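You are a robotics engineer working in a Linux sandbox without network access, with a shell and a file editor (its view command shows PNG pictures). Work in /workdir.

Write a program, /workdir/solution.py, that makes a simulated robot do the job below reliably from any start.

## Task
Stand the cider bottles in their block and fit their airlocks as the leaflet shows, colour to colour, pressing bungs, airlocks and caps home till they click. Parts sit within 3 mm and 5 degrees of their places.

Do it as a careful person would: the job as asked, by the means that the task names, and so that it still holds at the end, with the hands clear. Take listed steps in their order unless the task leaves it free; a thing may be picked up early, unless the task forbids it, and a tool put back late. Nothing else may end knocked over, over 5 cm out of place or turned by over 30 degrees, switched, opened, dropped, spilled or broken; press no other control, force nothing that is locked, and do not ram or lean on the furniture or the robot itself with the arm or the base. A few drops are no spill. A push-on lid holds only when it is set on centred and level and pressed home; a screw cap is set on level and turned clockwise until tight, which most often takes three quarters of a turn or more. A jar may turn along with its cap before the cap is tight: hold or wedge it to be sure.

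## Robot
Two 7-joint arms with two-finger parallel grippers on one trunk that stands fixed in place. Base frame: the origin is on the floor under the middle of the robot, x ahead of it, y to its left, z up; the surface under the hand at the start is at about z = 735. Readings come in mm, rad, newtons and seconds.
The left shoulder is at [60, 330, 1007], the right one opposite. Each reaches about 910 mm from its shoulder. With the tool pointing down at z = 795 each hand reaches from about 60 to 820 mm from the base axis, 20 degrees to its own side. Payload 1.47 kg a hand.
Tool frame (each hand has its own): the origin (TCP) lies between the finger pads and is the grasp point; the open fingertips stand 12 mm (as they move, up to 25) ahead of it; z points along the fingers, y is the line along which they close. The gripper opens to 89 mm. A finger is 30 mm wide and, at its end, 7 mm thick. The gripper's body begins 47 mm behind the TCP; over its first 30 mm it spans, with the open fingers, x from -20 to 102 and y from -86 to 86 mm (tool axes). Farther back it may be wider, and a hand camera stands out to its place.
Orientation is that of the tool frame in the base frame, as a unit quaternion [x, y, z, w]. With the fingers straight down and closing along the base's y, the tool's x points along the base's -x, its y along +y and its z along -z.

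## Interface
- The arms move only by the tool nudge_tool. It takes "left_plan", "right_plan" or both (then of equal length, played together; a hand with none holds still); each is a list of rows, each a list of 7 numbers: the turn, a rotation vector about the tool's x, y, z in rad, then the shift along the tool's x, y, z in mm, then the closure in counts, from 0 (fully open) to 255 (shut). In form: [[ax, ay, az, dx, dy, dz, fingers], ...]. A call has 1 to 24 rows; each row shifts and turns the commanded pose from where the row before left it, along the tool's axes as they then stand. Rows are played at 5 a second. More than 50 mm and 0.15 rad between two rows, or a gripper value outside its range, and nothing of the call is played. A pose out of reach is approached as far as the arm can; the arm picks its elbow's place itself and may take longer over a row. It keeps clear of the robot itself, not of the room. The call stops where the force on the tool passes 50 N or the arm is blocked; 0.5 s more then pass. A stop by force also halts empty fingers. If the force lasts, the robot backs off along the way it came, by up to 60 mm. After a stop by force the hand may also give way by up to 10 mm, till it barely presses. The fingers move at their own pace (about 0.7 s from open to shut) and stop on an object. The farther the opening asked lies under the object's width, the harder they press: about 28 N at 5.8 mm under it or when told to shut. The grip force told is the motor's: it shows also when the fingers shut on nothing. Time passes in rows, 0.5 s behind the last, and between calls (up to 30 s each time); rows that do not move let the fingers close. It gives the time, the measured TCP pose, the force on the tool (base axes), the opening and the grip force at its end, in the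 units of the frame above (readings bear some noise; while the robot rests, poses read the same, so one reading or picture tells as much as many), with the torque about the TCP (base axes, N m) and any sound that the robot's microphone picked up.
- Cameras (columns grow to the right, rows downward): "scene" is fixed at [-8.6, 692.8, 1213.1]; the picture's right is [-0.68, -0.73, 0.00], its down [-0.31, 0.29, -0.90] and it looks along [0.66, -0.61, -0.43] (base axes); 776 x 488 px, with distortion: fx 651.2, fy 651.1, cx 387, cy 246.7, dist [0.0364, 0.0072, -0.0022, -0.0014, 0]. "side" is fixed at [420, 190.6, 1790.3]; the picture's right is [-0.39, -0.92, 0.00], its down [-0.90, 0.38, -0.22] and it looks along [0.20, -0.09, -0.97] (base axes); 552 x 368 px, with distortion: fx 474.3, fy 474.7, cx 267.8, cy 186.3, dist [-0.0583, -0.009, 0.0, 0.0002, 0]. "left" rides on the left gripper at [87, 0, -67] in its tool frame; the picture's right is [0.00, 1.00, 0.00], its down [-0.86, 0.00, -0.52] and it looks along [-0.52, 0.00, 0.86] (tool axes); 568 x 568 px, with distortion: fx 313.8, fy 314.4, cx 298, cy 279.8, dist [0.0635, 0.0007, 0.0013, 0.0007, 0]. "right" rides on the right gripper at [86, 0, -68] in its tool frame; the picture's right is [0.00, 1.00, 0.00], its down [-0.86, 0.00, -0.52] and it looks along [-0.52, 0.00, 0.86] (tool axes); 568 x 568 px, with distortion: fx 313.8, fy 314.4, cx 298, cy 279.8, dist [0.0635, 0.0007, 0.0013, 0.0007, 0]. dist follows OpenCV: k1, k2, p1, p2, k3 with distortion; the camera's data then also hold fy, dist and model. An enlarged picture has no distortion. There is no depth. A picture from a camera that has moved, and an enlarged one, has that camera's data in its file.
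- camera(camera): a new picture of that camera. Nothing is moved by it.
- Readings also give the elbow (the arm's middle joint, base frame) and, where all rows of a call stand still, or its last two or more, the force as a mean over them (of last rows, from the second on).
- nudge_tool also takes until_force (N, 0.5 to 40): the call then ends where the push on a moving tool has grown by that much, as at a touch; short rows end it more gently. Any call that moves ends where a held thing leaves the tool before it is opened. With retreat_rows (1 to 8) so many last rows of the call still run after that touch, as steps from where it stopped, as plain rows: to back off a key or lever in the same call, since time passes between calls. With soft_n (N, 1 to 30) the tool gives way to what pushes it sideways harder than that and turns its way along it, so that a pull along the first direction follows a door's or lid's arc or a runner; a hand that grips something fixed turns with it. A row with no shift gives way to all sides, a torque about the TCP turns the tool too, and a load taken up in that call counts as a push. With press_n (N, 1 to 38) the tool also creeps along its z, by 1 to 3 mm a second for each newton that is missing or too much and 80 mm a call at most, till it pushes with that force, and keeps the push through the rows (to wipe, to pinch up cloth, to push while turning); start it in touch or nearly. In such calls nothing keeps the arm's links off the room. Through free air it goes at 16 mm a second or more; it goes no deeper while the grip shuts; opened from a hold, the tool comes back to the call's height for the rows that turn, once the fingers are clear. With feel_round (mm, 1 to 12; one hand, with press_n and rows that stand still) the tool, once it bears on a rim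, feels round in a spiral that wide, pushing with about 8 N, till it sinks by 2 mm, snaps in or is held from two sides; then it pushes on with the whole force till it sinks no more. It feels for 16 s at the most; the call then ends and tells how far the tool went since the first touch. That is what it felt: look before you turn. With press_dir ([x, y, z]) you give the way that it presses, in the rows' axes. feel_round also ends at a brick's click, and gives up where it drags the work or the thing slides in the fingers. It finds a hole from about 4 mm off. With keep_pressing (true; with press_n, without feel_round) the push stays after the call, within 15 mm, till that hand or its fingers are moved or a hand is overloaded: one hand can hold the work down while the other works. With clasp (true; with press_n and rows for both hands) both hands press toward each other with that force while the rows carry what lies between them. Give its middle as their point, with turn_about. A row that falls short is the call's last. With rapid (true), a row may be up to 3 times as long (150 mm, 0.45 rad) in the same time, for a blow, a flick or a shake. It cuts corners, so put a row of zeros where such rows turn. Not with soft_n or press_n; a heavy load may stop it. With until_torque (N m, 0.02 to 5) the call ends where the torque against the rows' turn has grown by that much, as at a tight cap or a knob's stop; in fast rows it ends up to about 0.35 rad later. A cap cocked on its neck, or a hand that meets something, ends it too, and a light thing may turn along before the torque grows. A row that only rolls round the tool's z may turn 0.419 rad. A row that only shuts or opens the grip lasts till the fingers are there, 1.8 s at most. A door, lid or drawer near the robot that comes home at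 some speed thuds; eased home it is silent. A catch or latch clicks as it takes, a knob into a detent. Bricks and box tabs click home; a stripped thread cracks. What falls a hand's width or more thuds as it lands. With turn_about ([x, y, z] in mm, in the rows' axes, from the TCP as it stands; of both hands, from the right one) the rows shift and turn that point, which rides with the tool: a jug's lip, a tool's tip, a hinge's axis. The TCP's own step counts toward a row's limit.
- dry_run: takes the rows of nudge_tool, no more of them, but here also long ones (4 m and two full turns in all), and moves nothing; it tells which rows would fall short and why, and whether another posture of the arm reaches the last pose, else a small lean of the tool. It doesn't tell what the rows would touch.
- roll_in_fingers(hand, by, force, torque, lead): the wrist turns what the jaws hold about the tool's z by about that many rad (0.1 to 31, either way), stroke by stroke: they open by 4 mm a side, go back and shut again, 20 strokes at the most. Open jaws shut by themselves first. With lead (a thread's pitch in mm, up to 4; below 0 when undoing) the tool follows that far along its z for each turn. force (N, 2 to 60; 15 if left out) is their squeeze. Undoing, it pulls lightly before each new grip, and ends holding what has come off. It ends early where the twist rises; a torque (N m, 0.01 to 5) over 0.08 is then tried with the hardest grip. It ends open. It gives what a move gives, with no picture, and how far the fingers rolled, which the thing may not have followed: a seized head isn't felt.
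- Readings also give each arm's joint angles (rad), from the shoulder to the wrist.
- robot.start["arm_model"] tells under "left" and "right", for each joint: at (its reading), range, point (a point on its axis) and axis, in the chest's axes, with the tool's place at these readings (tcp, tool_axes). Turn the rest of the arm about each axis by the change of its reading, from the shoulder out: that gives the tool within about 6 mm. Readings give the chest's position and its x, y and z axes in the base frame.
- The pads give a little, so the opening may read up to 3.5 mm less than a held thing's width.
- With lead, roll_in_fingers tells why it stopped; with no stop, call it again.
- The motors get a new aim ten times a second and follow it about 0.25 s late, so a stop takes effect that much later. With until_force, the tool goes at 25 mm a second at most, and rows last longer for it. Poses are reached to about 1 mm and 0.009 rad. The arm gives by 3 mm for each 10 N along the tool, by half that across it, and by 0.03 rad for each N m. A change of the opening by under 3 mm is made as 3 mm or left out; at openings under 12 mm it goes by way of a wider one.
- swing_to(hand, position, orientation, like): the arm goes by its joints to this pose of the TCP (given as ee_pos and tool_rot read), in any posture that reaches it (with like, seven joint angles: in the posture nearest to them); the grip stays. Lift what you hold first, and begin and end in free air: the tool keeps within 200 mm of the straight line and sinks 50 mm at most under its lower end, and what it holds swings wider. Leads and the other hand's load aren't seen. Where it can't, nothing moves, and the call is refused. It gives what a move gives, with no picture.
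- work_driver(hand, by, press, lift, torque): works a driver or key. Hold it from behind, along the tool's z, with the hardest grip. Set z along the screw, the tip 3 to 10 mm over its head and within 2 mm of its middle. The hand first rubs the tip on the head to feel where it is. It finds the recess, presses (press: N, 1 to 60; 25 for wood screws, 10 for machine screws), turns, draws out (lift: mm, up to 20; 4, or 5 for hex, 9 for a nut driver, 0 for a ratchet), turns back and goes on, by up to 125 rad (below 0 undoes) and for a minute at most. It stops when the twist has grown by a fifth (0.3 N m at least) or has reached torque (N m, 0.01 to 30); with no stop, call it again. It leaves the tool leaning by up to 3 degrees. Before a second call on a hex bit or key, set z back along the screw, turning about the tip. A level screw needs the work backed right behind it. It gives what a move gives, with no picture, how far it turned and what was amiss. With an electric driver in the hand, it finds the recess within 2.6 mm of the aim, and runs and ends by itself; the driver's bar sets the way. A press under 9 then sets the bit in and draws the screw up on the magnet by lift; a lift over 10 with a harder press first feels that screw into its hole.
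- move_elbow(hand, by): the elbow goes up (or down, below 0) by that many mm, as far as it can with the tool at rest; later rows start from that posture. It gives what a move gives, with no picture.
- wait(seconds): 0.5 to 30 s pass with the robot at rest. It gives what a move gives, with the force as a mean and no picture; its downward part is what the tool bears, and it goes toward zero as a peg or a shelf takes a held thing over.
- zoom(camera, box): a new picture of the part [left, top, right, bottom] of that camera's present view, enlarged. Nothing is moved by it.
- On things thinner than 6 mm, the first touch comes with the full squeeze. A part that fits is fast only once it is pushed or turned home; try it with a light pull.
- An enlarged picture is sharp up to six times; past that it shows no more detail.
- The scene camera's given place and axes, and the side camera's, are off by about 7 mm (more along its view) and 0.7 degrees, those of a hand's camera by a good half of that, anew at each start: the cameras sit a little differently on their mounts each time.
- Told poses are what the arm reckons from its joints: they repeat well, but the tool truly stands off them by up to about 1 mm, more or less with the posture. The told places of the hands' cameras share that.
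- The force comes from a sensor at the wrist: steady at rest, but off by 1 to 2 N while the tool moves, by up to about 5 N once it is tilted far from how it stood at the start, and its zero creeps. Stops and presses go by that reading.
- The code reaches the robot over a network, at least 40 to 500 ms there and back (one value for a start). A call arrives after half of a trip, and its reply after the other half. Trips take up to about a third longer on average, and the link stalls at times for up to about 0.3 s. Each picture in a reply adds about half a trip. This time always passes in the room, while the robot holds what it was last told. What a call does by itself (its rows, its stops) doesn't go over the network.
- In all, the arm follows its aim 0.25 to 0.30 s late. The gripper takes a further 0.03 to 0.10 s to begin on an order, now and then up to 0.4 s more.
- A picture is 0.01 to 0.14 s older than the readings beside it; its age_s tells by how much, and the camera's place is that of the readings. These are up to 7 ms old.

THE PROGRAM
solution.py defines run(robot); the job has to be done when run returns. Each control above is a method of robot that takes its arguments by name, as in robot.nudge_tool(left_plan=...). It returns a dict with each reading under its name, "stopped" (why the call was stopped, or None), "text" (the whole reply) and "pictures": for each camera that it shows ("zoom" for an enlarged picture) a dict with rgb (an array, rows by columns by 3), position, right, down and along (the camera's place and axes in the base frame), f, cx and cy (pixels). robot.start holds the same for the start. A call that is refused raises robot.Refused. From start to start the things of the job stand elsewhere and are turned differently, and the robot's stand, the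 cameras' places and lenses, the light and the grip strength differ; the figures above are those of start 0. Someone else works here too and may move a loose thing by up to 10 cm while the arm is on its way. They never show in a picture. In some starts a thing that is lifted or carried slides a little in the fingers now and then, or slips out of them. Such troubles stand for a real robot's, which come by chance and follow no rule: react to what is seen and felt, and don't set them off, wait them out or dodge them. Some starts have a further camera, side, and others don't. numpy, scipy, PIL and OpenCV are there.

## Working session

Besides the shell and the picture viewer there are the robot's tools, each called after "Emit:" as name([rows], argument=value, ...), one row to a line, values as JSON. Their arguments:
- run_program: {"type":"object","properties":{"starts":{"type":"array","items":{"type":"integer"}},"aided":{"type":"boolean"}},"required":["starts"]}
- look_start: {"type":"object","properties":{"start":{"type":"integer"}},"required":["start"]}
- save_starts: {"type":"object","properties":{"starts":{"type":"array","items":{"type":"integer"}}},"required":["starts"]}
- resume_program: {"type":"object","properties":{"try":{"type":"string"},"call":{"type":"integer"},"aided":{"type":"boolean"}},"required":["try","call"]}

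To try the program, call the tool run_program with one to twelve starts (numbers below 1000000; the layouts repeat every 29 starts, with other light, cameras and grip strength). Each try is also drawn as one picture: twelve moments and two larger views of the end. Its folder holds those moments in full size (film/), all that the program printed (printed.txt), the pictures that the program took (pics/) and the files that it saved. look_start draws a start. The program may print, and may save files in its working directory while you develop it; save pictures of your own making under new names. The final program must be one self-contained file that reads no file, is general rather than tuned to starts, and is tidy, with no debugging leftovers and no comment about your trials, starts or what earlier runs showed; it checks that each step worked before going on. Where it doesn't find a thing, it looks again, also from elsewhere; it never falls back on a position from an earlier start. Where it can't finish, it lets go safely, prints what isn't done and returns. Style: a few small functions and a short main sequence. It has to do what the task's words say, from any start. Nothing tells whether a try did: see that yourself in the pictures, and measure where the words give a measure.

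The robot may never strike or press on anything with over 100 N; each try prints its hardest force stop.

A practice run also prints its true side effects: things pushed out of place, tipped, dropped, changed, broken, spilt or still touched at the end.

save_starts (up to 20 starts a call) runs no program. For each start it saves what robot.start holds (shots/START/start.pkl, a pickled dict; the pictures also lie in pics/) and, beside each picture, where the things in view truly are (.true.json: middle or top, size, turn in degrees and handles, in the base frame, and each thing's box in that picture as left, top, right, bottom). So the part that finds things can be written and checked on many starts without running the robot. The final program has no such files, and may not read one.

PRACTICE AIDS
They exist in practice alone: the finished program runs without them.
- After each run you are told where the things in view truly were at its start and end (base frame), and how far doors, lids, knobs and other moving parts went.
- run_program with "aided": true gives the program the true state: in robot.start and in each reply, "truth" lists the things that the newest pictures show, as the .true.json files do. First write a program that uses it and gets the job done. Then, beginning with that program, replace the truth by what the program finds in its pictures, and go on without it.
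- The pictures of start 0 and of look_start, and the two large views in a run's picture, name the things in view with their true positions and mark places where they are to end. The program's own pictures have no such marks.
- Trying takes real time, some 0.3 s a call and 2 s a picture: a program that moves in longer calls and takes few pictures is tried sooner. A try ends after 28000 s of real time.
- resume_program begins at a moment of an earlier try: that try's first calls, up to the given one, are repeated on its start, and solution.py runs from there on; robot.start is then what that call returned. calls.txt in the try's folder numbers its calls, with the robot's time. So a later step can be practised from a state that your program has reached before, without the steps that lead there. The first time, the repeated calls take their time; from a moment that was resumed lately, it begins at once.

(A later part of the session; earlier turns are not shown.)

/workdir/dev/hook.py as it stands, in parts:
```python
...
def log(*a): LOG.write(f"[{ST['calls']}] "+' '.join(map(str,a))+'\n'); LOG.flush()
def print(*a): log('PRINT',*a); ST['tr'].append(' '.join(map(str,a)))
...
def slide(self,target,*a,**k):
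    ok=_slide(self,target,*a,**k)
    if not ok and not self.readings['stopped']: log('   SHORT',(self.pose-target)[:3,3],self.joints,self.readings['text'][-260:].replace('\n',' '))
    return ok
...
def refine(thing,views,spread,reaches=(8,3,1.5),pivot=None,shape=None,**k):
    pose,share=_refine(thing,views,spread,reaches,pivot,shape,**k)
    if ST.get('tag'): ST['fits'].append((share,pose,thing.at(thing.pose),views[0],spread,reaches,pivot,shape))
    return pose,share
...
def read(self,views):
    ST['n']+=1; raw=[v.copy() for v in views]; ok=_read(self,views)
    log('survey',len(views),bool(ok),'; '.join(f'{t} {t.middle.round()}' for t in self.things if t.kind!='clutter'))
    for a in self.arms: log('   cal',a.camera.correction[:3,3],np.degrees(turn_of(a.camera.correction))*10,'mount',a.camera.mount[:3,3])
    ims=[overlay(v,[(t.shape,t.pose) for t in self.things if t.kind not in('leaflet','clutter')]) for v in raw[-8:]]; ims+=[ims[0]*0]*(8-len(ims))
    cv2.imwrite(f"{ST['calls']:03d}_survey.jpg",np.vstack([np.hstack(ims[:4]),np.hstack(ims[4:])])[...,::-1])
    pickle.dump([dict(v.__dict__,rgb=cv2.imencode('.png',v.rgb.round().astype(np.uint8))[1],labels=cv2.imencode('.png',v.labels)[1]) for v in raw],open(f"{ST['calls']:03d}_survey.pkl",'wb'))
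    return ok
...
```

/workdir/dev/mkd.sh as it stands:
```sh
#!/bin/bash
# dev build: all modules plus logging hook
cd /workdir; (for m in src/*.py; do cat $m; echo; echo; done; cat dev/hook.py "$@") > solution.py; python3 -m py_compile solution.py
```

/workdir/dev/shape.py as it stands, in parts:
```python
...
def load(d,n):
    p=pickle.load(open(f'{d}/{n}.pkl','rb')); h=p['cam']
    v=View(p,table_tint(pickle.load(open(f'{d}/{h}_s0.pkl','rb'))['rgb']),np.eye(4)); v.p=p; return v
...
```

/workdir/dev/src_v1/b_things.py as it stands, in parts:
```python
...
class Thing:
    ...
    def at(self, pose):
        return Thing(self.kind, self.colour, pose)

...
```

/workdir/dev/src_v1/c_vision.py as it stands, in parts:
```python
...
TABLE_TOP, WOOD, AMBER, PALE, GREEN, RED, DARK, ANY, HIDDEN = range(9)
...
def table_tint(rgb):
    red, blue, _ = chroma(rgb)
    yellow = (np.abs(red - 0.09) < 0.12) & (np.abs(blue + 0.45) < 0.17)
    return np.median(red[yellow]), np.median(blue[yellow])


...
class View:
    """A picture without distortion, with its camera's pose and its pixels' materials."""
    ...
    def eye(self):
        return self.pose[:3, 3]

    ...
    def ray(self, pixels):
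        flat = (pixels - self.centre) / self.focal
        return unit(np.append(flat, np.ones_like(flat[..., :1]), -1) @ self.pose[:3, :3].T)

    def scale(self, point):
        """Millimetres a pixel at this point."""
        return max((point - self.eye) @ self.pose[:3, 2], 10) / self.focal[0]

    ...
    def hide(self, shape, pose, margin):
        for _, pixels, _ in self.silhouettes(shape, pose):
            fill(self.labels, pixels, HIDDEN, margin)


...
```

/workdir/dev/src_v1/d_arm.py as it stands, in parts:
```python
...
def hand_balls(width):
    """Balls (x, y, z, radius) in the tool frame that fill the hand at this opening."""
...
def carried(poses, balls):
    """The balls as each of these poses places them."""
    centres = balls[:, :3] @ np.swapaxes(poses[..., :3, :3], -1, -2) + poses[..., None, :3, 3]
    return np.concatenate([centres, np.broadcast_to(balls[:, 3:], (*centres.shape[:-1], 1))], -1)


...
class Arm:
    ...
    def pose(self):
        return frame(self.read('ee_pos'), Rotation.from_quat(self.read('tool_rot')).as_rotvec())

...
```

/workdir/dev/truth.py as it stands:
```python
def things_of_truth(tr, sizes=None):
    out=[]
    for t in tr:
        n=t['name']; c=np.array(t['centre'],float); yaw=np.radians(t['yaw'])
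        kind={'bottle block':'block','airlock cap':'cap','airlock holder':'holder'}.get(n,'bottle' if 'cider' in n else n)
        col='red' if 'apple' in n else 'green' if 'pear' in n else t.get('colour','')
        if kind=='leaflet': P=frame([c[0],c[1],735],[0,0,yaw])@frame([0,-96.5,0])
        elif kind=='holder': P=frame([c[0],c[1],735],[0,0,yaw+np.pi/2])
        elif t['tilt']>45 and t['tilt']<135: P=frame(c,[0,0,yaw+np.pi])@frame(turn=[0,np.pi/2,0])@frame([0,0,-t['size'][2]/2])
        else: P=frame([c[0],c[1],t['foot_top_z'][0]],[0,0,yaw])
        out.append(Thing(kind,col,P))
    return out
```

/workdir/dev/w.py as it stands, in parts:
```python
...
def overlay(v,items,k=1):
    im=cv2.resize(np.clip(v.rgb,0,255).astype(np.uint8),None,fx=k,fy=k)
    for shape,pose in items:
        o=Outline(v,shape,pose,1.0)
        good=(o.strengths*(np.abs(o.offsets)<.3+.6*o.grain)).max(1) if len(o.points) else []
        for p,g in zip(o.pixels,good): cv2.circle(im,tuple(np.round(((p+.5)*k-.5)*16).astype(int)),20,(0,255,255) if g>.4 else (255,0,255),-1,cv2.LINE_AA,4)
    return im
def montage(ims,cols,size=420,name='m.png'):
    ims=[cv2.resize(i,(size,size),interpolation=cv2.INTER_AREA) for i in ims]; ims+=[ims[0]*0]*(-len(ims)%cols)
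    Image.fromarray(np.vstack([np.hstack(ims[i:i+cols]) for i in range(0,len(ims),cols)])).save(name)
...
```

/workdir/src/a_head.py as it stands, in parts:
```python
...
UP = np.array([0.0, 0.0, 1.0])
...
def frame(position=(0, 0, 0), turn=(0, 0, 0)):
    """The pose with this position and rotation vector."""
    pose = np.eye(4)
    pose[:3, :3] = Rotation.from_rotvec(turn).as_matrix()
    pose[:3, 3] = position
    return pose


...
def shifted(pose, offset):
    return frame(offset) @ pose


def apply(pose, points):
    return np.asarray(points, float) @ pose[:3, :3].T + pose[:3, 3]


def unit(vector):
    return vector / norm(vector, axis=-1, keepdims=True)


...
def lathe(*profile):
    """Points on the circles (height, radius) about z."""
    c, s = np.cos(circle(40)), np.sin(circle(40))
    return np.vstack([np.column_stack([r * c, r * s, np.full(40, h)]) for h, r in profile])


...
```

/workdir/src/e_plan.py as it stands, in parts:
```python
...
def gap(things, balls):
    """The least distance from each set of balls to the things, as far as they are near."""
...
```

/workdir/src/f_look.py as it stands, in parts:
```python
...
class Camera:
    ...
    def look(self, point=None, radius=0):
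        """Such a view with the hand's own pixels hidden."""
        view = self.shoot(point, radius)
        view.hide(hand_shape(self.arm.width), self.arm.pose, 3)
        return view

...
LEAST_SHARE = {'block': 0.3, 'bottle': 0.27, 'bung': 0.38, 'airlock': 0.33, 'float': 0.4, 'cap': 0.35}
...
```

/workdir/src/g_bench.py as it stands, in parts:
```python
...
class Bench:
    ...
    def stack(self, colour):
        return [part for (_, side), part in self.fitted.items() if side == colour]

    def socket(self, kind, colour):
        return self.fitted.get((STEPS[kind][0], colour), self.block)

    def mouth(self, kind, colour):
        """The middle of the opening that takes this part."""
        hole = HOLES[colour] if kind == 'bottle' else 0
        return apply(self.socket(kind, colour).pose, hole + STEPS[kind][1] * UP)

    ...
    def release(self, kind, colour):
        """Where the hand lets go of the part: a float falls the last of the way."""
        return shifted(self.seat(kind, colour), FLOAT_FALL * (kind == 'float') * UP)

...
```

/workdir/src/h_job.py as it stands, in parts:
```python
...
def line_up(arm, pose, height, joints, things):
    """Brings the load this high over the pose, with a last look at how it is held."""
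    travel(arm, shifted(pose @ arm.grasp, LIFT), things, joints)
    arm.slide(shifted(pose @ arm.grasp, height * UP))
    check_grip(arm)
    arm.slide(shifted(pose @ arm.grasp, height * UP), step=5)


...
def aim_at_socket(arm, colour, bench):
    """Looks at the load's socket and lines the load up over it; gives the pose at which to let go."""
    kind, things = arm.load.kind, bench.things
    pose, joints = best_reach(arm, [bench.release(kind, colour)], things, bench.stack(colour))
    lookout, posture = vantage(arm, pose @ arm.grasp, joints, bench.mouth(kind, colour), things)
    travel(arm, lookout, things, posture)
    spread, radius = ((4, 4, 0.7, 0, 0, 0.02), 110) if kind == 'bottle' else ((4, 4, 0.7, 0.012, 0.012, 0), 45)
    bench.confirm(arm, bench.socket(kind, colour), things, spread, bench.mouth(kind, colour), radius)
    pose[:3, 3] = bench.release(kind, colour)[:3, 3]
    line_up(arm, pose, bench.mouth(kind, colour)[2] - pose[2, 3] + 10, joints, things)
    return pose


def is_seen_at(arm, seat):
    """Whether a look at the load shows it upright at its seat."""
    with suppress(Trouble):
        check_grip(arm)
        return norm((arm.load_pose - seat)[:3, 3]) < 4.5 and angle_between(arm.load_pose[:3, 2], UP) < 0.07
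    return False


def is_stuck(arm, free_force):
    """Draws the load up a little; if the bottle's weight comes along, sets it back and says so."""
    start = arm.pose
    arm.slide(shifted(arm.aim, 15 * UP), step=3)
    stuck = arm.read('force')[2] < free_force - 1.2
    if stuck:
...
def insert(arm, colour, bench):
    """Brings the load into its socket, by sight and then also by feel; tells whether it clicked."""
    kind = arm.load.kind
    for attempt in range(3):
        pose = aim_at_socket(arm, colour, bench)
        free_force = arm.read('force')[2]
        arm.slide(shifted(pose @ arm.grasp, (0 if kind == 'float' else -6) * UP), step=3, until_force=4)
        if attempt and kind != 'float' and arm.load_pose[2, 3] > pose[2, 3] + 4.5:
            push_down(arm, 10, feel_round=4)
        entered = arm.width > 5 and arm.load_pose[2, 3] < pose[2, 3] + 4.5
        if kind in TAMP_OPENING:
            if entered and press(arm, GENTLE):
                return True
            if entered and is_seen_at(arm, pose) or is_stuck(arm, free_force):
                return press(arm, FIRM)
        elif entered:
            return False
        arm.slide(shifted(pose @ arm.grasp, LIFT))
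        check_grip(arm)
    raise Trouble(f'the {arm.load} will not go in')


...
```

```bash
cd /workdir; cat runs/030_start1032/pics/457_zoom.json 2>/dev/null | head -5; ls runs/030_start1032/pics | tail -60 | tr '\n' ' '; cat runs/033_start1032/pics/456_zoom.json; head -12 runs/030_start1032/calls.txt; ls runs/030_start1032/pics | head -12; ls runs/026_start*/pics | wc -l; ls runs/028_start*/pics | wc -l
```

```text
388_zoom.json 388_zoom.png 397_zoom.json 397_zoom.png 408_zoom.json 408_zoom.png 411_zoom.json 411_zoom.png 414_zoom.json 414_zoom.png 421_zoom.json 421_zoom.png 424_zoom.json 424_zoom.png 431_zoom.json 431_zoom.png 438_zoom.json 438_zoom.png 442_zoom.json 442_zoom.png 445_zoom.json 445_zoom.png 449_zoom.json 449_zoom.png 452_zoom.json 452_zoom.png 459_zoom.json 459_zoom.png 464_zoom.json 464_zoom.png 468_zoom.json 468_zoom.png 471_zoom.json 471_zoom.png 477_zoom.json 477_zoom.png 487_zoom.json 487_zoom.png 490_zoom.json 490_zoom.png 493_zoom.json 493_zoom.png 499_zoom.json 499_zoom.png 502_zoom.json 502_zoom.png 514_zoom.json 514_zoom.png 521_zoom.json 521_zoom.png 524_zoom.json 524_zoom.png 527_zoom.json 527_zoom.png 531_zoom.json 531_zoom.png 534_zoom.json 534_zoom.png 545_zoom.json 545_zoom.png {"position": [644.5, 110.4, 1083.5], "right": [0.7083, -0.7058, -0.0048], "down": [-0.6767, -0.681, 0.2795], "along": [-0.2006, -0.1947, -0.9602], "f": 896.7, "cx": 284.1, "cy": 5.6, "age_s": 0.055}1 2.2 s swing_to
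2 4.0 s swing_to
3 6.0 s swing_to
4 8.3 s swing_to
5 10.5 s swing_to
6 11.3 s nudge_tool
7 11.4 s zoom
8 13.0 s nudge_tool
9 13.1 s zoom
10 13.4 s camera
11 15.3 s swing_to
12 15.4 s camera
000_left.json
000_left.png
000_right.json
000_right.png
000_scene.json
000_scene.png
000_side.json
000_side.png
009_zoom.json
009_zoom.png
011_zoom.json
011_zoom.png
2281
1093
```

```bash
cd /workdir; cat > dev/fo.py <<'E'
# precise float-in-airlock offsets from the look after the release
exec(open('/workdir/dev/w.py').read())
import json
ims=[];res=[]
for d in sorted(glob.glob(f'/workdir/runs/{sys.argv[1]}_start*')):
    js=sorted(glob.glob(d+'/pics/*_zoom.json'),key=lambda f:int(os.path.basename(f).split('_')[0]))
    tint=table_tint(np.array(Image.open(d+'/pics/000_right.png'))[...,:3]); out=[]
    for j in js[len(js)//2:]:
        p=json.load(open(j)); p['rgb']=np.array(Image.open(j[:-4]+'png'))[...,:3]
        v=View(p,tint,np.eye(4)); ray=v.ray((v.size-1)/2); P=v.eye+ray*(942-v.eye[2])/ray[2]
        if ray[2]>-.02: continue
        rad=v.scale(P)*v.size[0]/2
        if not 30<rad<50: continue
        c=[(v.labels==l).mean() for l in (RED,GREEN)]; col=('red','green')[int(np.argmax(c))]
        A=Thing('airlock',col,frame((*P[:2],891))); A.pose,sa=refine(A,[v],(4,4,2,0,0,0),(10,3,1.5,1))
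        F=Thing('float','',shifted(A.pose,34*UP))
        best=max([refine(F.at(shifted(F.pose,o)),[v],(2,2,0.2,0,0,0),(3,1.5,1)) for o in [np.zeros(3),*lathe((0,2.5))[::10]]],key=lambda f:f[1])
        if sa>.45 and best[1]>.5:
            o=(best[0]-A.pose)[:3,3]; y=unit(v.pose[:3,0]*[1,1,0]); x=np.cross(y,UP)
            out.append(f"{os.path.basename(j)[:3]} {col[0]} sh{sa:.2f}/{best[1]:.2f} x{o@x:.1f} y{o@y:.1f} |{norm(o[:2]):.1f}|")
            ims.append(overlay(v,[(A.shape,A.pose),(F.shape,best[0])])); res.append(norm(o[:2]))
    print(d[-13:],'; '.join(out),flush=True)
print(np.sort(res).round(1))
montage(ims[:24],6,300)
E
OMP_NUM_THREADS=1 timeout 560 python3 dev/fo.py 030
```

```text
030_start1027 379 r sh0.49/0.63 x-1.6 y0.1 |1.6|; 405 g sh0.49/0.78 x0.6 y-0.7 |0.9|
030_start1028 417 g sh0.49/0.54 x-0.8 y-0.3 |0.9|
030_start1029 402 g sh0.51/0.65 x0.4 y0.6 |0.7|; 432 g sh0.50/0.77 x-0.5 y0.2 |0.6|
030_start1030 472 g sh0.49/0.56 x-0.9 y-0.5 |1.0|
030_start1031 401 r sh0.55/0.62 x-0.6 y-0.8 |1.0|; 430 g sh0.50/0.80 x0.3 y0.3 |0.4|; 446 r sh0.63/0.97 x0.2 y1.0 |1.0|; 479 g sh0.49/0.76 x0.3 y0.3 |0.4|
030_start1032 459 g sh0.50/0.75 x-0.1 y-2.5 |2.5|
030_start1033 512 r sh0.48/0.78 x-0.3 y1.6 |1.6|; 540 g sh0.50/0.79 x-0.9 y-1.4 |1.7|; 556 r sh0.57/0.82 x0.1 y1.6 |1.6|; 567 r sh0.57/0.84 x0.1 y1.5 |1.5|
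030_start1034 396 r sh0.46/0.80 x-1.0 y-0.5 |1.1|; 422 g sh0.60/0.60 x0.3 y0.6 |0.7|
030_start1035 395 r sh0.51/0.70 x-0.6 y-0.5 |0.7|; 423 g sh0.52/0.69 x0.1 y0.3 |0.3|
030_start1036 372 g sh0.48/0.78 x0.4 y0.5 |0.6|; 399 g sh0.50/0.79 x-0.2 y-3.0 |3.0|
030_start1037 410 r sh0.46/0.68 x0.5 y-0.2 |0.5|; 436 g sh0.51/0.69 x-0.3 y0.9 |0.9|
030_start1038 484 g sh0.50/0.76 x0.2 y-0.0 |0.2|
[0.2 0.3 0.4 0.4 0.5 0.6 0.6 0.7 0.7 0.7 0.9 0.9 0.9 1.  1.  1.  1.1 1.5 1.6 1.6 1.6 1.7 2.5 3. ]
```

```bash
cd /workdir; sed -i 's/sa>.45 and best\[1\]>.5/sa>.38 and best[1]>.5/' dev/fo.py; (OMP_NUM_THREADS=1 timeout 560 python3 dev/fo.py 026 > /tmp/a.txt &  OMP_NUM_THREADS=1 timeout 560 python3 dev/fo.py 024 > /tmp/b.txt; wait); cat /tmp/a.txt /tmp/b.txt | sed 's/ sh[0-9.\/]*//g'
```

```text
026_start1015 354 r x0.1 y0.1 |0.2|; 383 g x0.7 y0.9 |1.1|; 402 r x0.1 y-0.2 |0.2|; 436 r x-0.9 y-0.7 |1.1|
026_start1016 283 r x-0.1 y0.8 |0.8|; 312 g x0.0 y0.5 |0.5|
026_start1017 381 r x1.3 y0.3 |1.3|; 437 g x0.5 y-0.9 |1.0|; 548 g x0.6 y-0.8 |1.0|; 558 g x0.7 y-0.9 |1.1|
026_start1018 329 r x-0.6 y-0.5 |0.8|; 357 g x0.0 y-1.8 |1.8|
026_start1019 314 r x0.7 y-0.4 |0.8|
026_start1020 293 r x-0.0 y0.5 |0.5|; 321 g x0.2 y-1.5 |1.5|; 338 r x-0.0 y0.4 |0.4|; 385 g x-1.3 y-0.9 |1.6|
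026_start1021 274 r x0.7 y0.1 |0.7|; 369 g x0.6 y-0.8 |1.0|; 387 r x0.4 y-0.1 |0.5|; 422 g x0.9 y-0.4 |1.0|
026_start1022 281 r x0.4 y-0.0 |0.4|; 308 g x0.4 y0.7 |0.8|
026_start1023 298 r x1.0 y0.3 |1.1|; 349 g x-0.1 y-0.1 |0.1|
026_start1024 282 r x-0.9 y-0.3 |0.9|; 307 g x0.4 y-0.1 |0.4|; 323 r x0.8 y0.6 |1.0|; 354 g x-0.2 y0.0 |0.2|
026_start1025 302 r x0.3 y0.4 |0.5|; 329 g x-0.3 y0.8 |0.8|
026_start1026 295 r x0.0 y-0.2 |0.2|; 319 g x1.2 y-0.5 |1.3|
[0.1 0.2 0.2 0.2 0.2 0.4 0.4 0.4 0.5 0.5 0.5 0.5 0.7 0.8 0.8 0.8 0.8 0.8 0.9 1.  1.  1.  1.  1.  1.1 1.1 1.1 1.1 1.3 1.3 1.5 1.6 1.8]
ns/024_start0 363 r x0.4 y-0.5 |0.6|; 392 g x0.5 y0.5 |0.7|; 411 r x-0.5 y-0.4 |0.7|; 495 g x-0.6 y-0.4 |0.7|
s/024_start11 296 r x-0.5 y-0.1 |0.5|; 321 g x-0.1 y-0.4 |0.4|
s/024_start14 282 g x0.5 y1.5 |1.6|; 311 g x0.6 y-0.2 |0.6|
s/024_start15 
s/024_start17 297 r x-0.7 y-0.3 |0.7|; 326 g x0.6 y-0.2 |0.6|; 366 r x-0.3 y0.6 |0.7|
s/024_start23 273 r x-1.1 y-0.2 |1.1|; 299 g x0.6 y-0.1 |0.6|
s/024_start24 336 r x0.2 y-0.6 |0.6|; 363 g x-0.4 y-0.3 |0.5|; 376 r x-0.4 y-0.2 |0.4|; 408 g x0.5 y-0.3 |0.6|; 418 g x0.6 y-0.2 |0.6|
s/024_start25 346 r x-0.2 y-0.4 |0.5|; 377 r x-0.3 y1.2 |1.2|
s/024_start26 363 r x-0.8 y-0.8 |1.1|; 391 g x0.1 y0.7 |0.8|; 406 g x-0.2 y1.2 |1.3|; 438 g x0.5 y0.5 |0.7|
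ns/024_start3 273 g x-0.3 y0.5 |0.6|; 301 g x1.2 y-0.6 |1.3|; 319 r x-0.5 y-0.6 |0.8|; 352 g x1.2 y-0.5 |1.3|
ns/024_start5 317 r x0.9 y-0.2 |0.9|; 344 g x0.2 y-0.6 |0.7|; 395 g x-0.5 y-0.5 |0.7|
ns/024_start9 260 r x0.5 y-0.3 |0.6|; 285 g x0.8 y-0.5 |0.9|
[0.4 0.4 0.5 0.5 0.5 0.6 0.6 0.6 0.6 0.6 0.6 0.6 0.6 0.6 0.7 0.7 0.7 0.7 0.7 0.7 0.7 0.7 0.8 0.8 0.9 0.9 1.1 1.1 1.2 1.3 1.3 1.3 1.6]
```

```bash
cd /workdir; cat > dev/fo2.py <<'E'
exec(open('/workdir/dev/w.py').read())
import json
ims=[]
for d,col in (('runs/033_start1032','green'),('runs/032_start1036','green')):
  for j in sorted(glob.glob(d+'/pics/*.json'))[:4]:
    p=json.load(open(j)); p['rgb']=np.array(Image.open(j[:-4]+'png'))[...,:3]
    tint=table_tint(np.array(Image.open('runs/030_'+d[9:]+'/pics/000_right.png'))[...,:3])
    v=View(p,tint,np.eye(4)); ims.append(p['rgb'])
montage(ims,4,400)
E
python3 dev/fo2.py
```

```text
(no output)
```

View /workdir/m.png

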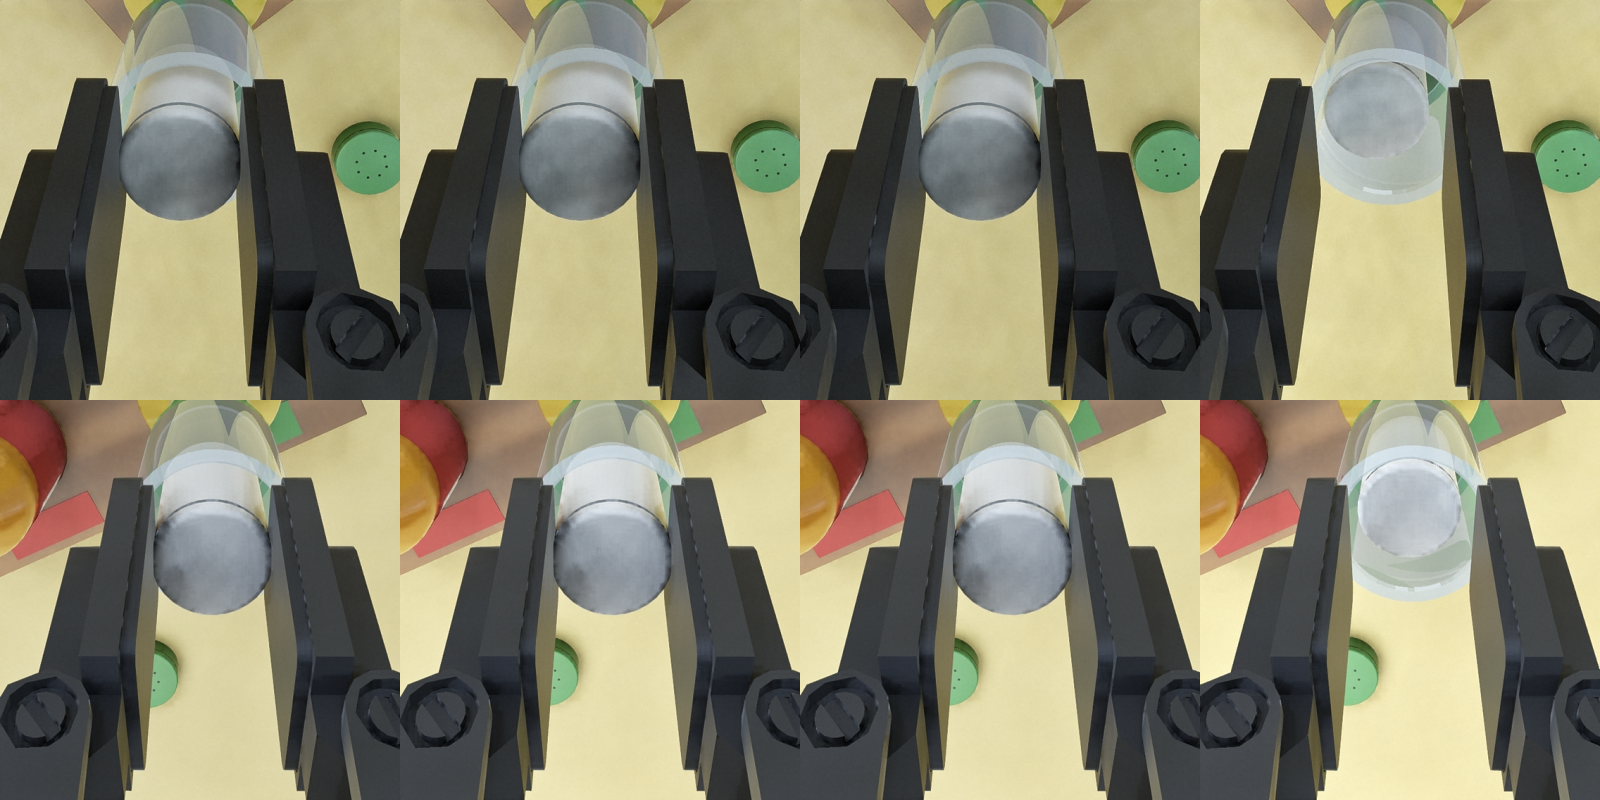

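```bash
cd /workdir; cp -r src dev/src_v2; python3 - <<'E'
import re
s=open('src/h_job.py').read()
s=s.replace('''    pose[:3, 3] = bench.release(kind, colour)[:3, 3]
    line_up(arm, pose, bench.mouth(kind, colour)[2] - pose[2, 3] + 10, joints, things)
    return pose

''','''    pose[:3, 3] = bench.release(kind, colour)[:3, 3]
    line_up(arm, pose, bench.mouth(kind, colour)[2] - pose[2, 3] + 10, joints, things)
    while kind == 'float' and gap(bench.stack(colour), carried(pose @ arm.grasp, hand_balls(arm.width))) < 3:
        pose = shifted(pose, 0.5 * UP)
    return pose


def poise(arm, airlock, free_force):
    """Holds the float in the airlock's middle by a look from close by, with the fingers clear of the rim."""
    if arm.read('force')[2] > free_force + 0.6:
        arm.slide(shifted(arm.aim, 3 * UP))
    view = arm.camera.look(apply(airlock.pose, 60 * UP), 45)
    view.hide(arm.load.shape, arm.load_pose, 4)
    seen, share = refine(airlock, [view], (1, 1, 0, 0, 0, 0), (2.5, 1.5, 1))
    if share > LEAST_SHARE['airlock']:
        arm.slide(shifted(arm.aim, np.clip((seen - arm.load_pose)[:3, 3] * (1, 1, 0), -1.5, 1.5)))

''')
s=s.replace('''        elif entered:
            return False
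''','''        elif entered:
            if kind == 'float':
                poise(arm, bench.socket(kind, colour), free_force)
            return False
''')
open('src/h_job.py','w').write(s)
E
cat > dev/xf.py <<'E'
def face_front(colour,bench): bench.faced.append(bench.fitted['bottle',colour])
_fit_both=fit_both
def fit_both(kind,bench):
    if kind!='cap': _fit_both(kind,bench)
def finish(bench): pass
_poise=poise
def poise(arm,airlock,f):
    a=arm.aim; F=arm.read('force')[2]-f; R=arm.pose[:3,:3]; y=unit(R[:,1]*[1,1,0]); x=np.cross(y,UP); B=np.array([x,y,UP])
    ST['tag'],ST['fits']='x',[]
    pose0=arm.pose; lp=arm.load_pose
    _poise(arm,airlock,f); ST['tag']=None
    share,pose,thing,v=ST['fits'][0][:4]
    n=f"{ST['calls']:03d}_poise"
    cv2.imwrite(n+'.jpg',overlay(v,[(thing.shape,pose)])[...,::-1])
    pickle.dump(dict(png=cv2.imencode('.png',ST['pic']['rgb'])[1],pic={a:b for a,b in ST['pic'].items() if a!='rgb'},pose=v.pose,hidden=np.packbits(v.labels==HIDDEN),thing=(thing.kind,thing.colour,thing.pose),result=pose,truth=ST['truth'],tint=arm.camera.tint,width=arm.width,tool=pose0,load=lp),open(n+'.pkl','wb'))
    msg=f"poise tilt{np.degrees(np.arctan2(R[2,0],-R[2,2])):.0f} F{F:.1f} fall{lp[2,3]-airlock.pose[2,3]-34:.0f} sh{share:.2f} d{B@(arm.aim-a)[:3,3]}"
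    log(msg); ST['tr'].append(msg)
E
dev/mkd.sh dev/xf.py
```

```text
(no output)
```

Emit:
run_program(starts=[1032,1036,1033,1018,14,11,1020,25], aided=true)

```text
start 1032: the program ran to its end; ended at 442 s after 295 calls; force stops 0; side effects: none; picture: runs/034_start1032/film.png
truly, at the start (base frame, mm): bottle block middle [658.0, 65.0, 758.0], turned 175.0 degrees; apple cider bottle middle [474.0, 83.0, 810.0], turned -50.0 degrees; float middle [431.0, 211.0, 752.0], turned 147.0 degrees; pear cider bottle middle [509.0, -193.0, 810.0], turned -69.0 degrees; float middle [771.0, -252.0, 752.0], turned 4.0 degrees; bung middle [774.0, 229.0, 750.0], turned -86.0 degrees; airlock middle [716.0, 207.0, 753.0], turned -104.0 degrees; airlock cap middle [630.0, 387.0, 741.0], turned 18.0 degrees; bung middle [643.0, -88.0, 750.0], turned -128.0 degrees; airlock middle [691.0, -188.0, 753.0], turned -37.0 degrees; airlock cap middle [580.0, -104.0, 741.0], turned 171.0 degrees; airlock holder middle [644.0, 290.0, 748.0], turned -90.0 degrees
truly, at the end (base frame, mm): bottle block middle [658.0, 65.0, 758.0], turned 175.0 degrees; apple cider bottle middle [714.0, 54.0, 822.0], turned 85.0 degrees; float middle [602.0, 64.0, 942.0], turned 116.0 degrees; pear cider bottle middle [603.0, 64.0, 822.0], turned -38.0 degrees; float middle [714.0, 54.0, 942.0], turned -11.0 degrees; bung middle [714.0, 54.0, 896.0], turned -89.0 degrees; airlock middle [714.0, 54.0, 928.0], turned 89.0 degrees; airlock cap middle [630.0, 387.0, 741.0], turned 18.0 degrees; bung middle [603.0, 64.0, 896.0], turned -174.0 degrees; airlock middle [603.0, 64.0, 928.0], turned -126.0 degrees; airlock cap middle [580.0, -104.0, 741.0], turned 171.0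 degrees; airlock holder middle [644.0, 290.0, 748.0], turned -90.0 degrees; leaflet middle [959.0, 20.0, 868.0], turned -90.0 degrees
calls 295 poise tilt-28 F0.4 fall20 sh0.50 d[-0.3 -0.1  0. ]|poise tilt15 F0.0 fall22 sh0.47 d[-0.2 -0.3  0. ]

start 1036: the program ran to its end; ended at 485 s after 308 calls; force stops 0; side effects: none; picture: runs/034_start1036/film.png
truly, at the start (base frame, mm): bottle block middle [648.0, 86.0, 758.0], turned -95.0 degrees; apple cider bottle middle [685.0, 283.0, 810.0], turned -74.0 degrees; float middle [552.0, 47.0, 752.0], turned 51.0 degrees; pear cider bottle middle [735.0, -107.0, 810.0], turned -51.0 degrees; float middle [660.0, -69.0, 752.0], turned -146.0 degrees; bung middle [746.0, 379.0, 750.0], turned 115.0 degrees; airlock middle [688.0, 458.0, 753.0], turned 9.0 degrees; airlock cap middle [577.0, 299.0, 741.0], turned -41.0 degrees; bung middle [766.0, 90.0, 750.0], turned -4.0 degrees; airlock middle [479.0, -2.0, 753.0], turned -70.0 degrees; airlock cap middle [486.0, 169.0, 741.0], turned -34.0 degrees; airlock holder middle [644.0, -210.0, 748.0], turned -90.0 degrees; airlock holder middle [644.0, 390.0, 748.0], turned -90.0 degrees
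truly, at the end (base frame, mm): bottle block middle [649.0, 86.0, 758.0], turned -95.0 degrees; apple cider bottle middle [660.0, 142.0, 822.0], turned -135.0 degrees; float middle [659.0, 142.0, 942.0], turned 173.0 degrees; pear cider bottle middle [650.0, 30.0, 822.0], turned 39.0 degrees; float middle [650.0, 31.0, 942.0], turned 124.0 degrees; bung middle [660.0, 142.0, 896.0], turned -90.0 degrees; airlock middle [660.0, 142.0, 928.0], turned 83.0 degrees; airlock cap middle [577.0, 299.0, 741.0], turned -41.0 degrees; bung middle [650.0, 30.0, 896.0], turned -19.0 degrees; airlock middle [650.0, 30.0, 928.0], turned -67.0 degrees; airlock cap middle [486.0, 169.0, 741.0], turned -34.0 degrees; leaflet middle [939.0, 64.0, 868.0], turned -86.0 degrees; airlock holder middle [644.0, -210.0, 748.0], turned -90.0 degrees
calls 308 Trouble: the red bung is not where it was expected.|poise tilt2 F0.3 fall20 sh0.48 d[-0.6 -0.1  0. ]|poise tilt-14 F0.2 fall20 sh0.52 d[-0.3 -0.3  0. ]

start 1033: the program ran to its end; ended at 543 s after 310 calls; force stops 0; side effects: none; picture: runs/034_start1033/film.png
truly, at the start (base frame, mm): bottle block middle [725.0, 95.0, 758.0], turned 5.0 degrees; apple cider bottle middle [834.0, -85.0, 810.0], turned 75.0 degrees; float middle [520.0, 113.0, 752.0], turned 101.0 degrees; pear cider bottle middle [650.0, -33.0, 810.0], turned -144.0 degrees; float middle [573.0, -329.0, 752.0], turned 37.0 degrees; bung middle [708.0, 213.0, 750.0], turned 150.0 degrees; airlock middle [443.0, 128.0, 753.0], turned 123.0 degrees; airlock cap middle [564.0, 351.0, 741.0], turned -69.0 degrees; bung middle [791.0, -234.0, 750.0], turned -164.0 degrees; airlock middle [680.0, -218.0, 753.0], turned 150.0 degrees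; airlock cap middle [591.0, -179.0, 741.0], turned 69.0 degrees; airlock holder middle [694.0, 290.0, 748.0], turned -90.0 degrees
truly, at the end (base frame, mm): bottle block middle [726.0, 95.0, 758.0], turned 5.0 degrees; apple cider bottle middle [671.0, 95.0, 822.0], turned 59.0 degrees; float middle [669.0, 95.0, 942.0], turned 43.0 degrees; pear cider bottle middle [782.0, 106.0, 822.0], turned 155.0 degrees; float middle [784.0, 107.0, 942.0], turned 87.0 degrees; bung middle [671.0, 95.0, 896.0], turned -103.0 degrees; airlock middle [671.0, 95.0, 928.0], turned 152.0 degrees; airlock cap middle [564.0, 351.0, 741.0], turned -69.0 degrees; bung middle [782.0, 106.0, 896.0], turned -46.0 degrees; airlock middle [782.0, 106.0, 928.0], turned -118.0 degrees; airlock cap middle [591.0, -179.0, 741.0], turned 69.0 degrees; airlock holder middle [694.0, 290.0, 748.0], turned -90.0 degrees; leaflet middle [1011.0, -39.0, 868.0], turned -92.0 degrees
calls 310 poise tilt16 F0.1 fall20 sh0.34 d[ 1.6 -0.3  0. ]|poise tilt46 F-0.2 fall20 sh0.69 d[-0.8 -0.4  0. ]

start 1018: the program ran to its end; ended at 480 s after 276 calls; force stops 0; side effects: none; picture: runs/034_start1018/film.png
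truly, at the start (base frame, mm): bottle block middle [688.0, -126.0, 758.0], turned -2.0 degrees; apple cider bottle middle [646.0, 170.0, 810.0], turned -28.0 degrees; float middle [541.0, -78.0, 752.0], turned -86.0 degrees; pear cider bottle middle [661.0, 54.0, 810.0], turned 139.0 degrees; float middle [529.0, 109.0, 752.0], turned 50.0 degrees; bung middle [622.0, 302.0, 747.0], turned 109.0 degrees; airlock middle [554.0, 23.0, 753.0], turned 80.0 degrees; airlock cap middle [447.0, 41.0, 741.0], turned -126.0 degrees; bung middle [619.0, -231.0, 750.0], turned 178.0 degrees; airlock middle [493.0, -182.0, 753.0], turned 73.0 degrees; airlock cap middle [670.0, -404.0, 741.0], turned -64.0 degrees; airlock holder middle [644.0, -310.0, 748.0], turned -90.0 degrees; airlock holder middle [558.0, 276.0, 748.0], turned -114.0 degrees
truly, at the end (base frame, mm): bottle block middle [689.0, -126.0, 758.0], turned -2.0 degrees; apple cider bottle middle [634.0, -119.0, 822.0], turned -59.0 degrees; float middle [634.0, -118.0, 942.0], turned -75.0 degrees; pear cider bottle middle [744.0, -123.0, 822.0], turned 135.0 degrees; float middle [742.0, -125.0, 942.0], turned 17.0 degrees; bung middle [634.0, -119.0, 896.0], turned 3.0 degrees; airlock middle [634.0, -119.0, 928.0], turned -164.0 degrees; airlock cap middle [447.0, 41.0, 741.0], turned -126.0 degrees; bung middle [744.0, -123.0, 896.0], turned 132.0 degrees; airlock middle [744.0, -123.0, 928.0], turned 91.0 degrees; airlock cap middle [670.0, -404.0, 741.0], turned -64.0 degrees; leaflet middle [948.0, -76.0, 868.0], turned -89.0 degrees; airlock holder middle [644.0, -310.0, 748.0], turned -90.0 degrees
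calls 276 poise tilt1 F0.2 fall19 sh0.48 d[ 0.4 -0.3  0. ]|poise tilt16 F-0.6 fall24 sh0.35 d[1.8 1.1 0. ]

start 14: the program ran to its end; ended at 515 s after 299 calls; force stops 0; side effects: none; picture: runs/034_start14/film.png
truly, at the start (base frame, mm): bottle block middle [634.0, 40.0, 758.0], turned -90.0 degrees; apple cider bottle middle [622.0, 213.0, 810.0], turned 141.0 degrees; float middle [419.0, 151.0, 752.0], turned -167.0 degrees; pear cider bottle middle [750.0, -3.0, 810.0], turned 79.0 degrees; float middle [720.0, 83.0, 752.0], turned 51.0 degrees; bung middle [474.0, 41.0, 750.0], turned 76.0 degrees; airlock middle [524.0, 166.0, 753.0], turned 56.0 degrees; airlock cap middle [355.0, 222.0, 741.0], turned -87.0 degrees; bung middle [696.0, -158.0, 750.0], turned -66.0 degrees; airlock middle [731.0, -313.0, 753.0], turned -170.0 degrees; airlock cap middle [525.0, -41.0, 741.0], turned -54.0 degrees; airlock holder middle [644.0, 340.0, 748.0], turned -90.0 degrees
truly, at the end (base frame, mm): bottle block middle [634.0, 40.0, 758.0], turned -90.0 degrees; apple cider bottle middle [641.0, 97.0, 822.0], turned 52.0 degrees; float middle [641.0, -18.0, 942.0], turned -89.0 degrees; pear cider bottle middle [640.0, -17.0, 822.0], turned 109.0 degrees; float middle [642.0, 96.0, 942.0], turned -164.0 degrees; bung middle [641.0, 97.0, 896.0], turned 67.0 degrees; airlock middle [641.0, 97.0, 928.0], turned 79.0 degrees; airlock cap middle [355.0, 222.0, 741.0], turned -87.0 degrees; bung middle [640.0, -17.0, 896.0], turned -20.0 degrees; airlock middle [640.0, -17.0, 928.0], turned -157.0 degrees; airlock cap middle [525.0, -41.0, 741.0], turned -54.0 degrees; airlock holder middle [644.0, -260.0, 748.0], turned -90.0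 degrees; leaflet middle [948.0, 47.0, 868.0], turned -90.0 degrees
calls 299 Trouble: the green airlock is not where it was expected.|poise tilt2 F0.3 fall19 sh0.54 d[-0.1  0.2  0. ]|poise tilt16 F0.4 fall21 sh0.56 d[0.3 0.  0. ]

start 11: the program ran to its end; ended at 530 s after 317 calls; force stops 0; side effects: none; picture: runs/034_start11/film.png
truly, at the start (base frame, mm): bottle block middle [491.0, 43.0, 758.0], turned 154.0 degrees; apple cider bottle middle [866.0, 46.0, 810.0], turned -115.0 degrees; float middle [731.0, 89.0, 752.0], turned 124.0 degrees; pear cider bottle middle [588.0, -110.0, 810.0], turned 158.0 degrees; float middle [746.0, -122.0, 752.0], turned 21.0 degrees; bung middle [815.0, 182.0, 750.0], turned -140.0 degrees; airlock middle [590.0, 362.0, 753.0], turned 131.0 degrees; airlock cap middle [751.0, 154.0, 741.0], turned 120.0 degrees; bung middle [723.0, -64.0, 750.0], turned -154.0 degrees; airlock middle [584.0, -254.0, 753.0], turned 126.0 degrees; airlock cap middle [663.0, 80.0, 741.0], turned 151.0 degrees; airlock holder middle [744.0, 340.0, 748.0], turned -90.0 degrees
truly, at the end (base frame, mm): bottle block middle [491.0, 43.0, 758.0], turned 154.0 degrees; apple cider bottle middle [539.0, 14.0, 822.0], turned 171.0 degrees; float middle [539.0, 13.0, 942.0], turned 128.0 degrees; pear cider bottle middle [438.0, 62.0, 822.0], turned 23.0 degrees; float middle [436.0, 60.0, 942.0], turned 114.0 degrees; bung middle [539.0, 14.0, 896.0], turned -75.0 degrees; airlock middle [539.0, 14.0, 928.0], turned 58.0 degrees; airlock cap middle [751.0, 154.0, 741.0], turned 120.0 degrees; bung middle [438.0, 62.0, 896.0], turned -154.0 degrees; airlock middle [438.0, 62.0, 928.0], turned 128.0 degrees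; airlock cap middle [663.0, 80.0, 741.0], turned 151.0 degrees
calls 317 Trouble: the red bung is not where it was expected.|poise tilt-28 F0.3 fall19 sh0.46 d[ 0.9 -0.4  0. ]|poise tilt15 F0.1 fall19 sh0.45 d[1.1 1.  0. ]

start 1020: the program ran to its end; ended at 481 s after 298 calls; force stops 0; side effects: none; picture: runs/034_start1020/film.png
truly, at the start (base frame, mm): bottle block middle [527.0, 53.0, 758.0], turned 169.0 degrees; apple cider bottle middle [709.0, 177.0, 810.0], turned -143.0 degrees; float middle [410.0, -83.0, 752.0], turned -163.0 degrees; pear cider bottle middle [753.0, -190.0, 810.0], turned 95.0 degrees; float middle [531.0, -355.0, 752.0], turned -55.0 degrees; bung middle [448.0, 215.0, 750.0], turned 36.0 degrees; airlock middle [763.0, 18.0, 753.0], turned -115.0 degrees; airlock cap middle [545.0, -79.0, 741.0], turned 68.0 degrees; bung middle [713.0, -86.0, 750.0], turned 128.0 degrees; airlock middle [764.0, -410.0, 753.0], turned -106.0 degrees; airlock cap middle [651.0, -215.0, 741.0], turned -173.0 degrees; airlock holder middle [644.0, 290.0, 748.0], turned -90.0 degrees; airlock holder middle [644.0, -310.0, 748.0], turned -90.0 degrees
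truly, at the end (base frame, mm): bottle block middle [527.0, 53.0, 758.0], turned 169.0 degrees; apple cider bottle middle [582.0, 36.0, 822.0], turned 22.0 degrees; float middle [582.0, 37.0, 942.0], turned -27.0 degrees; pear cider bottle middle [471.0, 60.0, 822.0], turned 21.0 degrees; float middle [471.0, 60.0, 942.0], turned 47.0 degrees; bung middle [582.0, 36.0, 896.0], turned 143.0 degrees; airlock middle [582.0, 36.0, 928.0], turned 82.0 degrees; airlock cap middle [545.0, -79.0, 741.0], turned 68.0 degrees; bung middle [471.0, 60.0, 896.0], turned -143.0 degrees; airlock middle [471.0, 60.0, 928.0], turned -122.0 degrees; airlock cap middle [651.0, -215.0, 741.0], turned -173.0 degrees; airlock holder middle [644.0, 290.0, 748.0], turned -90.0 degrees
calls 298 poise tilt1 F-0.4 fall19 sh0.51 d[-0.2 -0.4  0. ]|Trouble: the float is not where it was expected.|poise tilt1 F0.2 fall19 sh0.38 d[ 1.8 -0.3  0. ]

start 25: the program ran to its end; ended at 730 s after 378 calls; force stops 0; side effects: none; picture: runs/034_start25/film.png
truly, at the start (base frame, mm): bottle block middle [681.0, -136.0, 758.0], turned -179.0 degrees; apple cider bottle middle [411.0, 3.0, 810.0], turned 40.0 degrees; float middle [665.0, -39.0, 752.0], turned 173.0 degrees; pear cider bottle middle [464.0, -97.0, 810.0], turned 2.0 degrees; float middle [730.0, -29.0, 752.0], turned -18.0 degrees; bung middle [823.0, 40.0, 750.0], turned 153.0 degrees; airlock middle [710.0, 79.0, 753.0], turned -176.0 degrees; airlock cap middle [514.0, 169.0, 741.0], turned 84.0 degrees; bung middle [514.0, -447.0, 750.0], turned -165.0 degrees; airlock middle [501.0, -374.0, 753.0], turned 149.0 degrees; airlock cap middle [713.0, -259.0, 741.0], turned 12.0 degrees; airlock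 holder middle [644.0, -360.0, 748.0], turned -90.0 degrees
truly, at the end (base frame, mm): bottle block middle [681.0, -136.0, 758.0], turned -179.0 degrees; apple cider bottle middle [738.0, -140.0, 822.0], turned 118.0 degrees; float middle [626.0, -143.0, 942.0], turned -157.0 degrees; pear cider bottle middle [626.0, -143.0, 822.0], turned -58.0 degrees; float middle [738.0, -140.0, 942.0], turned 18.0 degrees; bung middle [738.0, -140.0, 896.0], turned -127.0 degrees; airlock middle [738.0, -140.0, 928.0], turned -103.0 degrees; airlock cap middle [514.0, 169.0, 741.0], turned 84.0 degrees; bung middle [626.0, -143.0, 896.0], turned 11.0 degrees; airlock middle [626.0, -143.0, 928.0], turned -173.0 degrees; airlock cap middle [713.0, -259.0, 741.0], turned 12.0 degrees; airlock holder middle [644.0, -360.0, 748.0], turned -90.0 degrees; leaflet middle [965.0, -31.0, 868.0], turned -91.0 degrees
calls 378 Trouble: the green bung is not where it was expected.|Trouble: the green bung cannot be set down as it is held.|poise tilt16 F-0.2 fall21 sh0.39 d[-0.6 -0.   0. ]|poise tilt-0 F0.2 fall18 sh0.51 d[-0.6 -0.8  0. ]
```

```bash
cd /workdir; OMP_NUM_THREADS=1 timeout 560 python3 dev/fo.py 034 | sed 's/ sh[0-9.\/]*//g'; python3 - <<'E'
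exec(open('/workdir/dev/w.py').read())
fs=sorted(glob.glob('runs/034_*/*poise.jpg')); print([f[14:-10] for f in fs])
montage([cv2.imread(f)[...,::-1] for f in fs],4,450)
E
```

```text
034_start1018 288 r x-0.5 y-0.9 |1.0|; 316 g x1.8 y1.0 |2.1|
034_start1020 284 r x-1.5 y-0.3 |1.5|; 339 g x0.3 y-0.4 |0.5|
034_start1032 334 g x-0.4 y-0.9 |1.0|
034_start1033 319 r x1.5 y1.0 |1.8|; 349 g x-1.8 y-1.1 |2.1|
034_start1036 316 g x1.0 y0.1 |1.0|; 348 g x0.3 y0.9 |0.9|
s/034_start11 326 r x-0.5 y-0.8 |1.0|; 353 g x2.6 y0.1 |2.6|
s/034_start14 310 r x0.9 y-0.7 |1.1|; 341 g x-0.3 y1.0 |1.0|
s/034_start25 397 r x-0.3 y-0.6 |0.6|; 426 r x0.2 y-0.5 |0.6|
[0.5 0.6 0.6 0.9 1.  1.  1.  1.  1.  1.1 1.5 1.8 2.1 2.1 2.6]
['1018/244', '1018/271', '1020/241', '1020/293', '1032/261', '1032/290', '1033/276', '1033/305', '1036/272', '1036/303', '11/286', '11/312', '14/265', '14/294', '25/345', '25/373']
```

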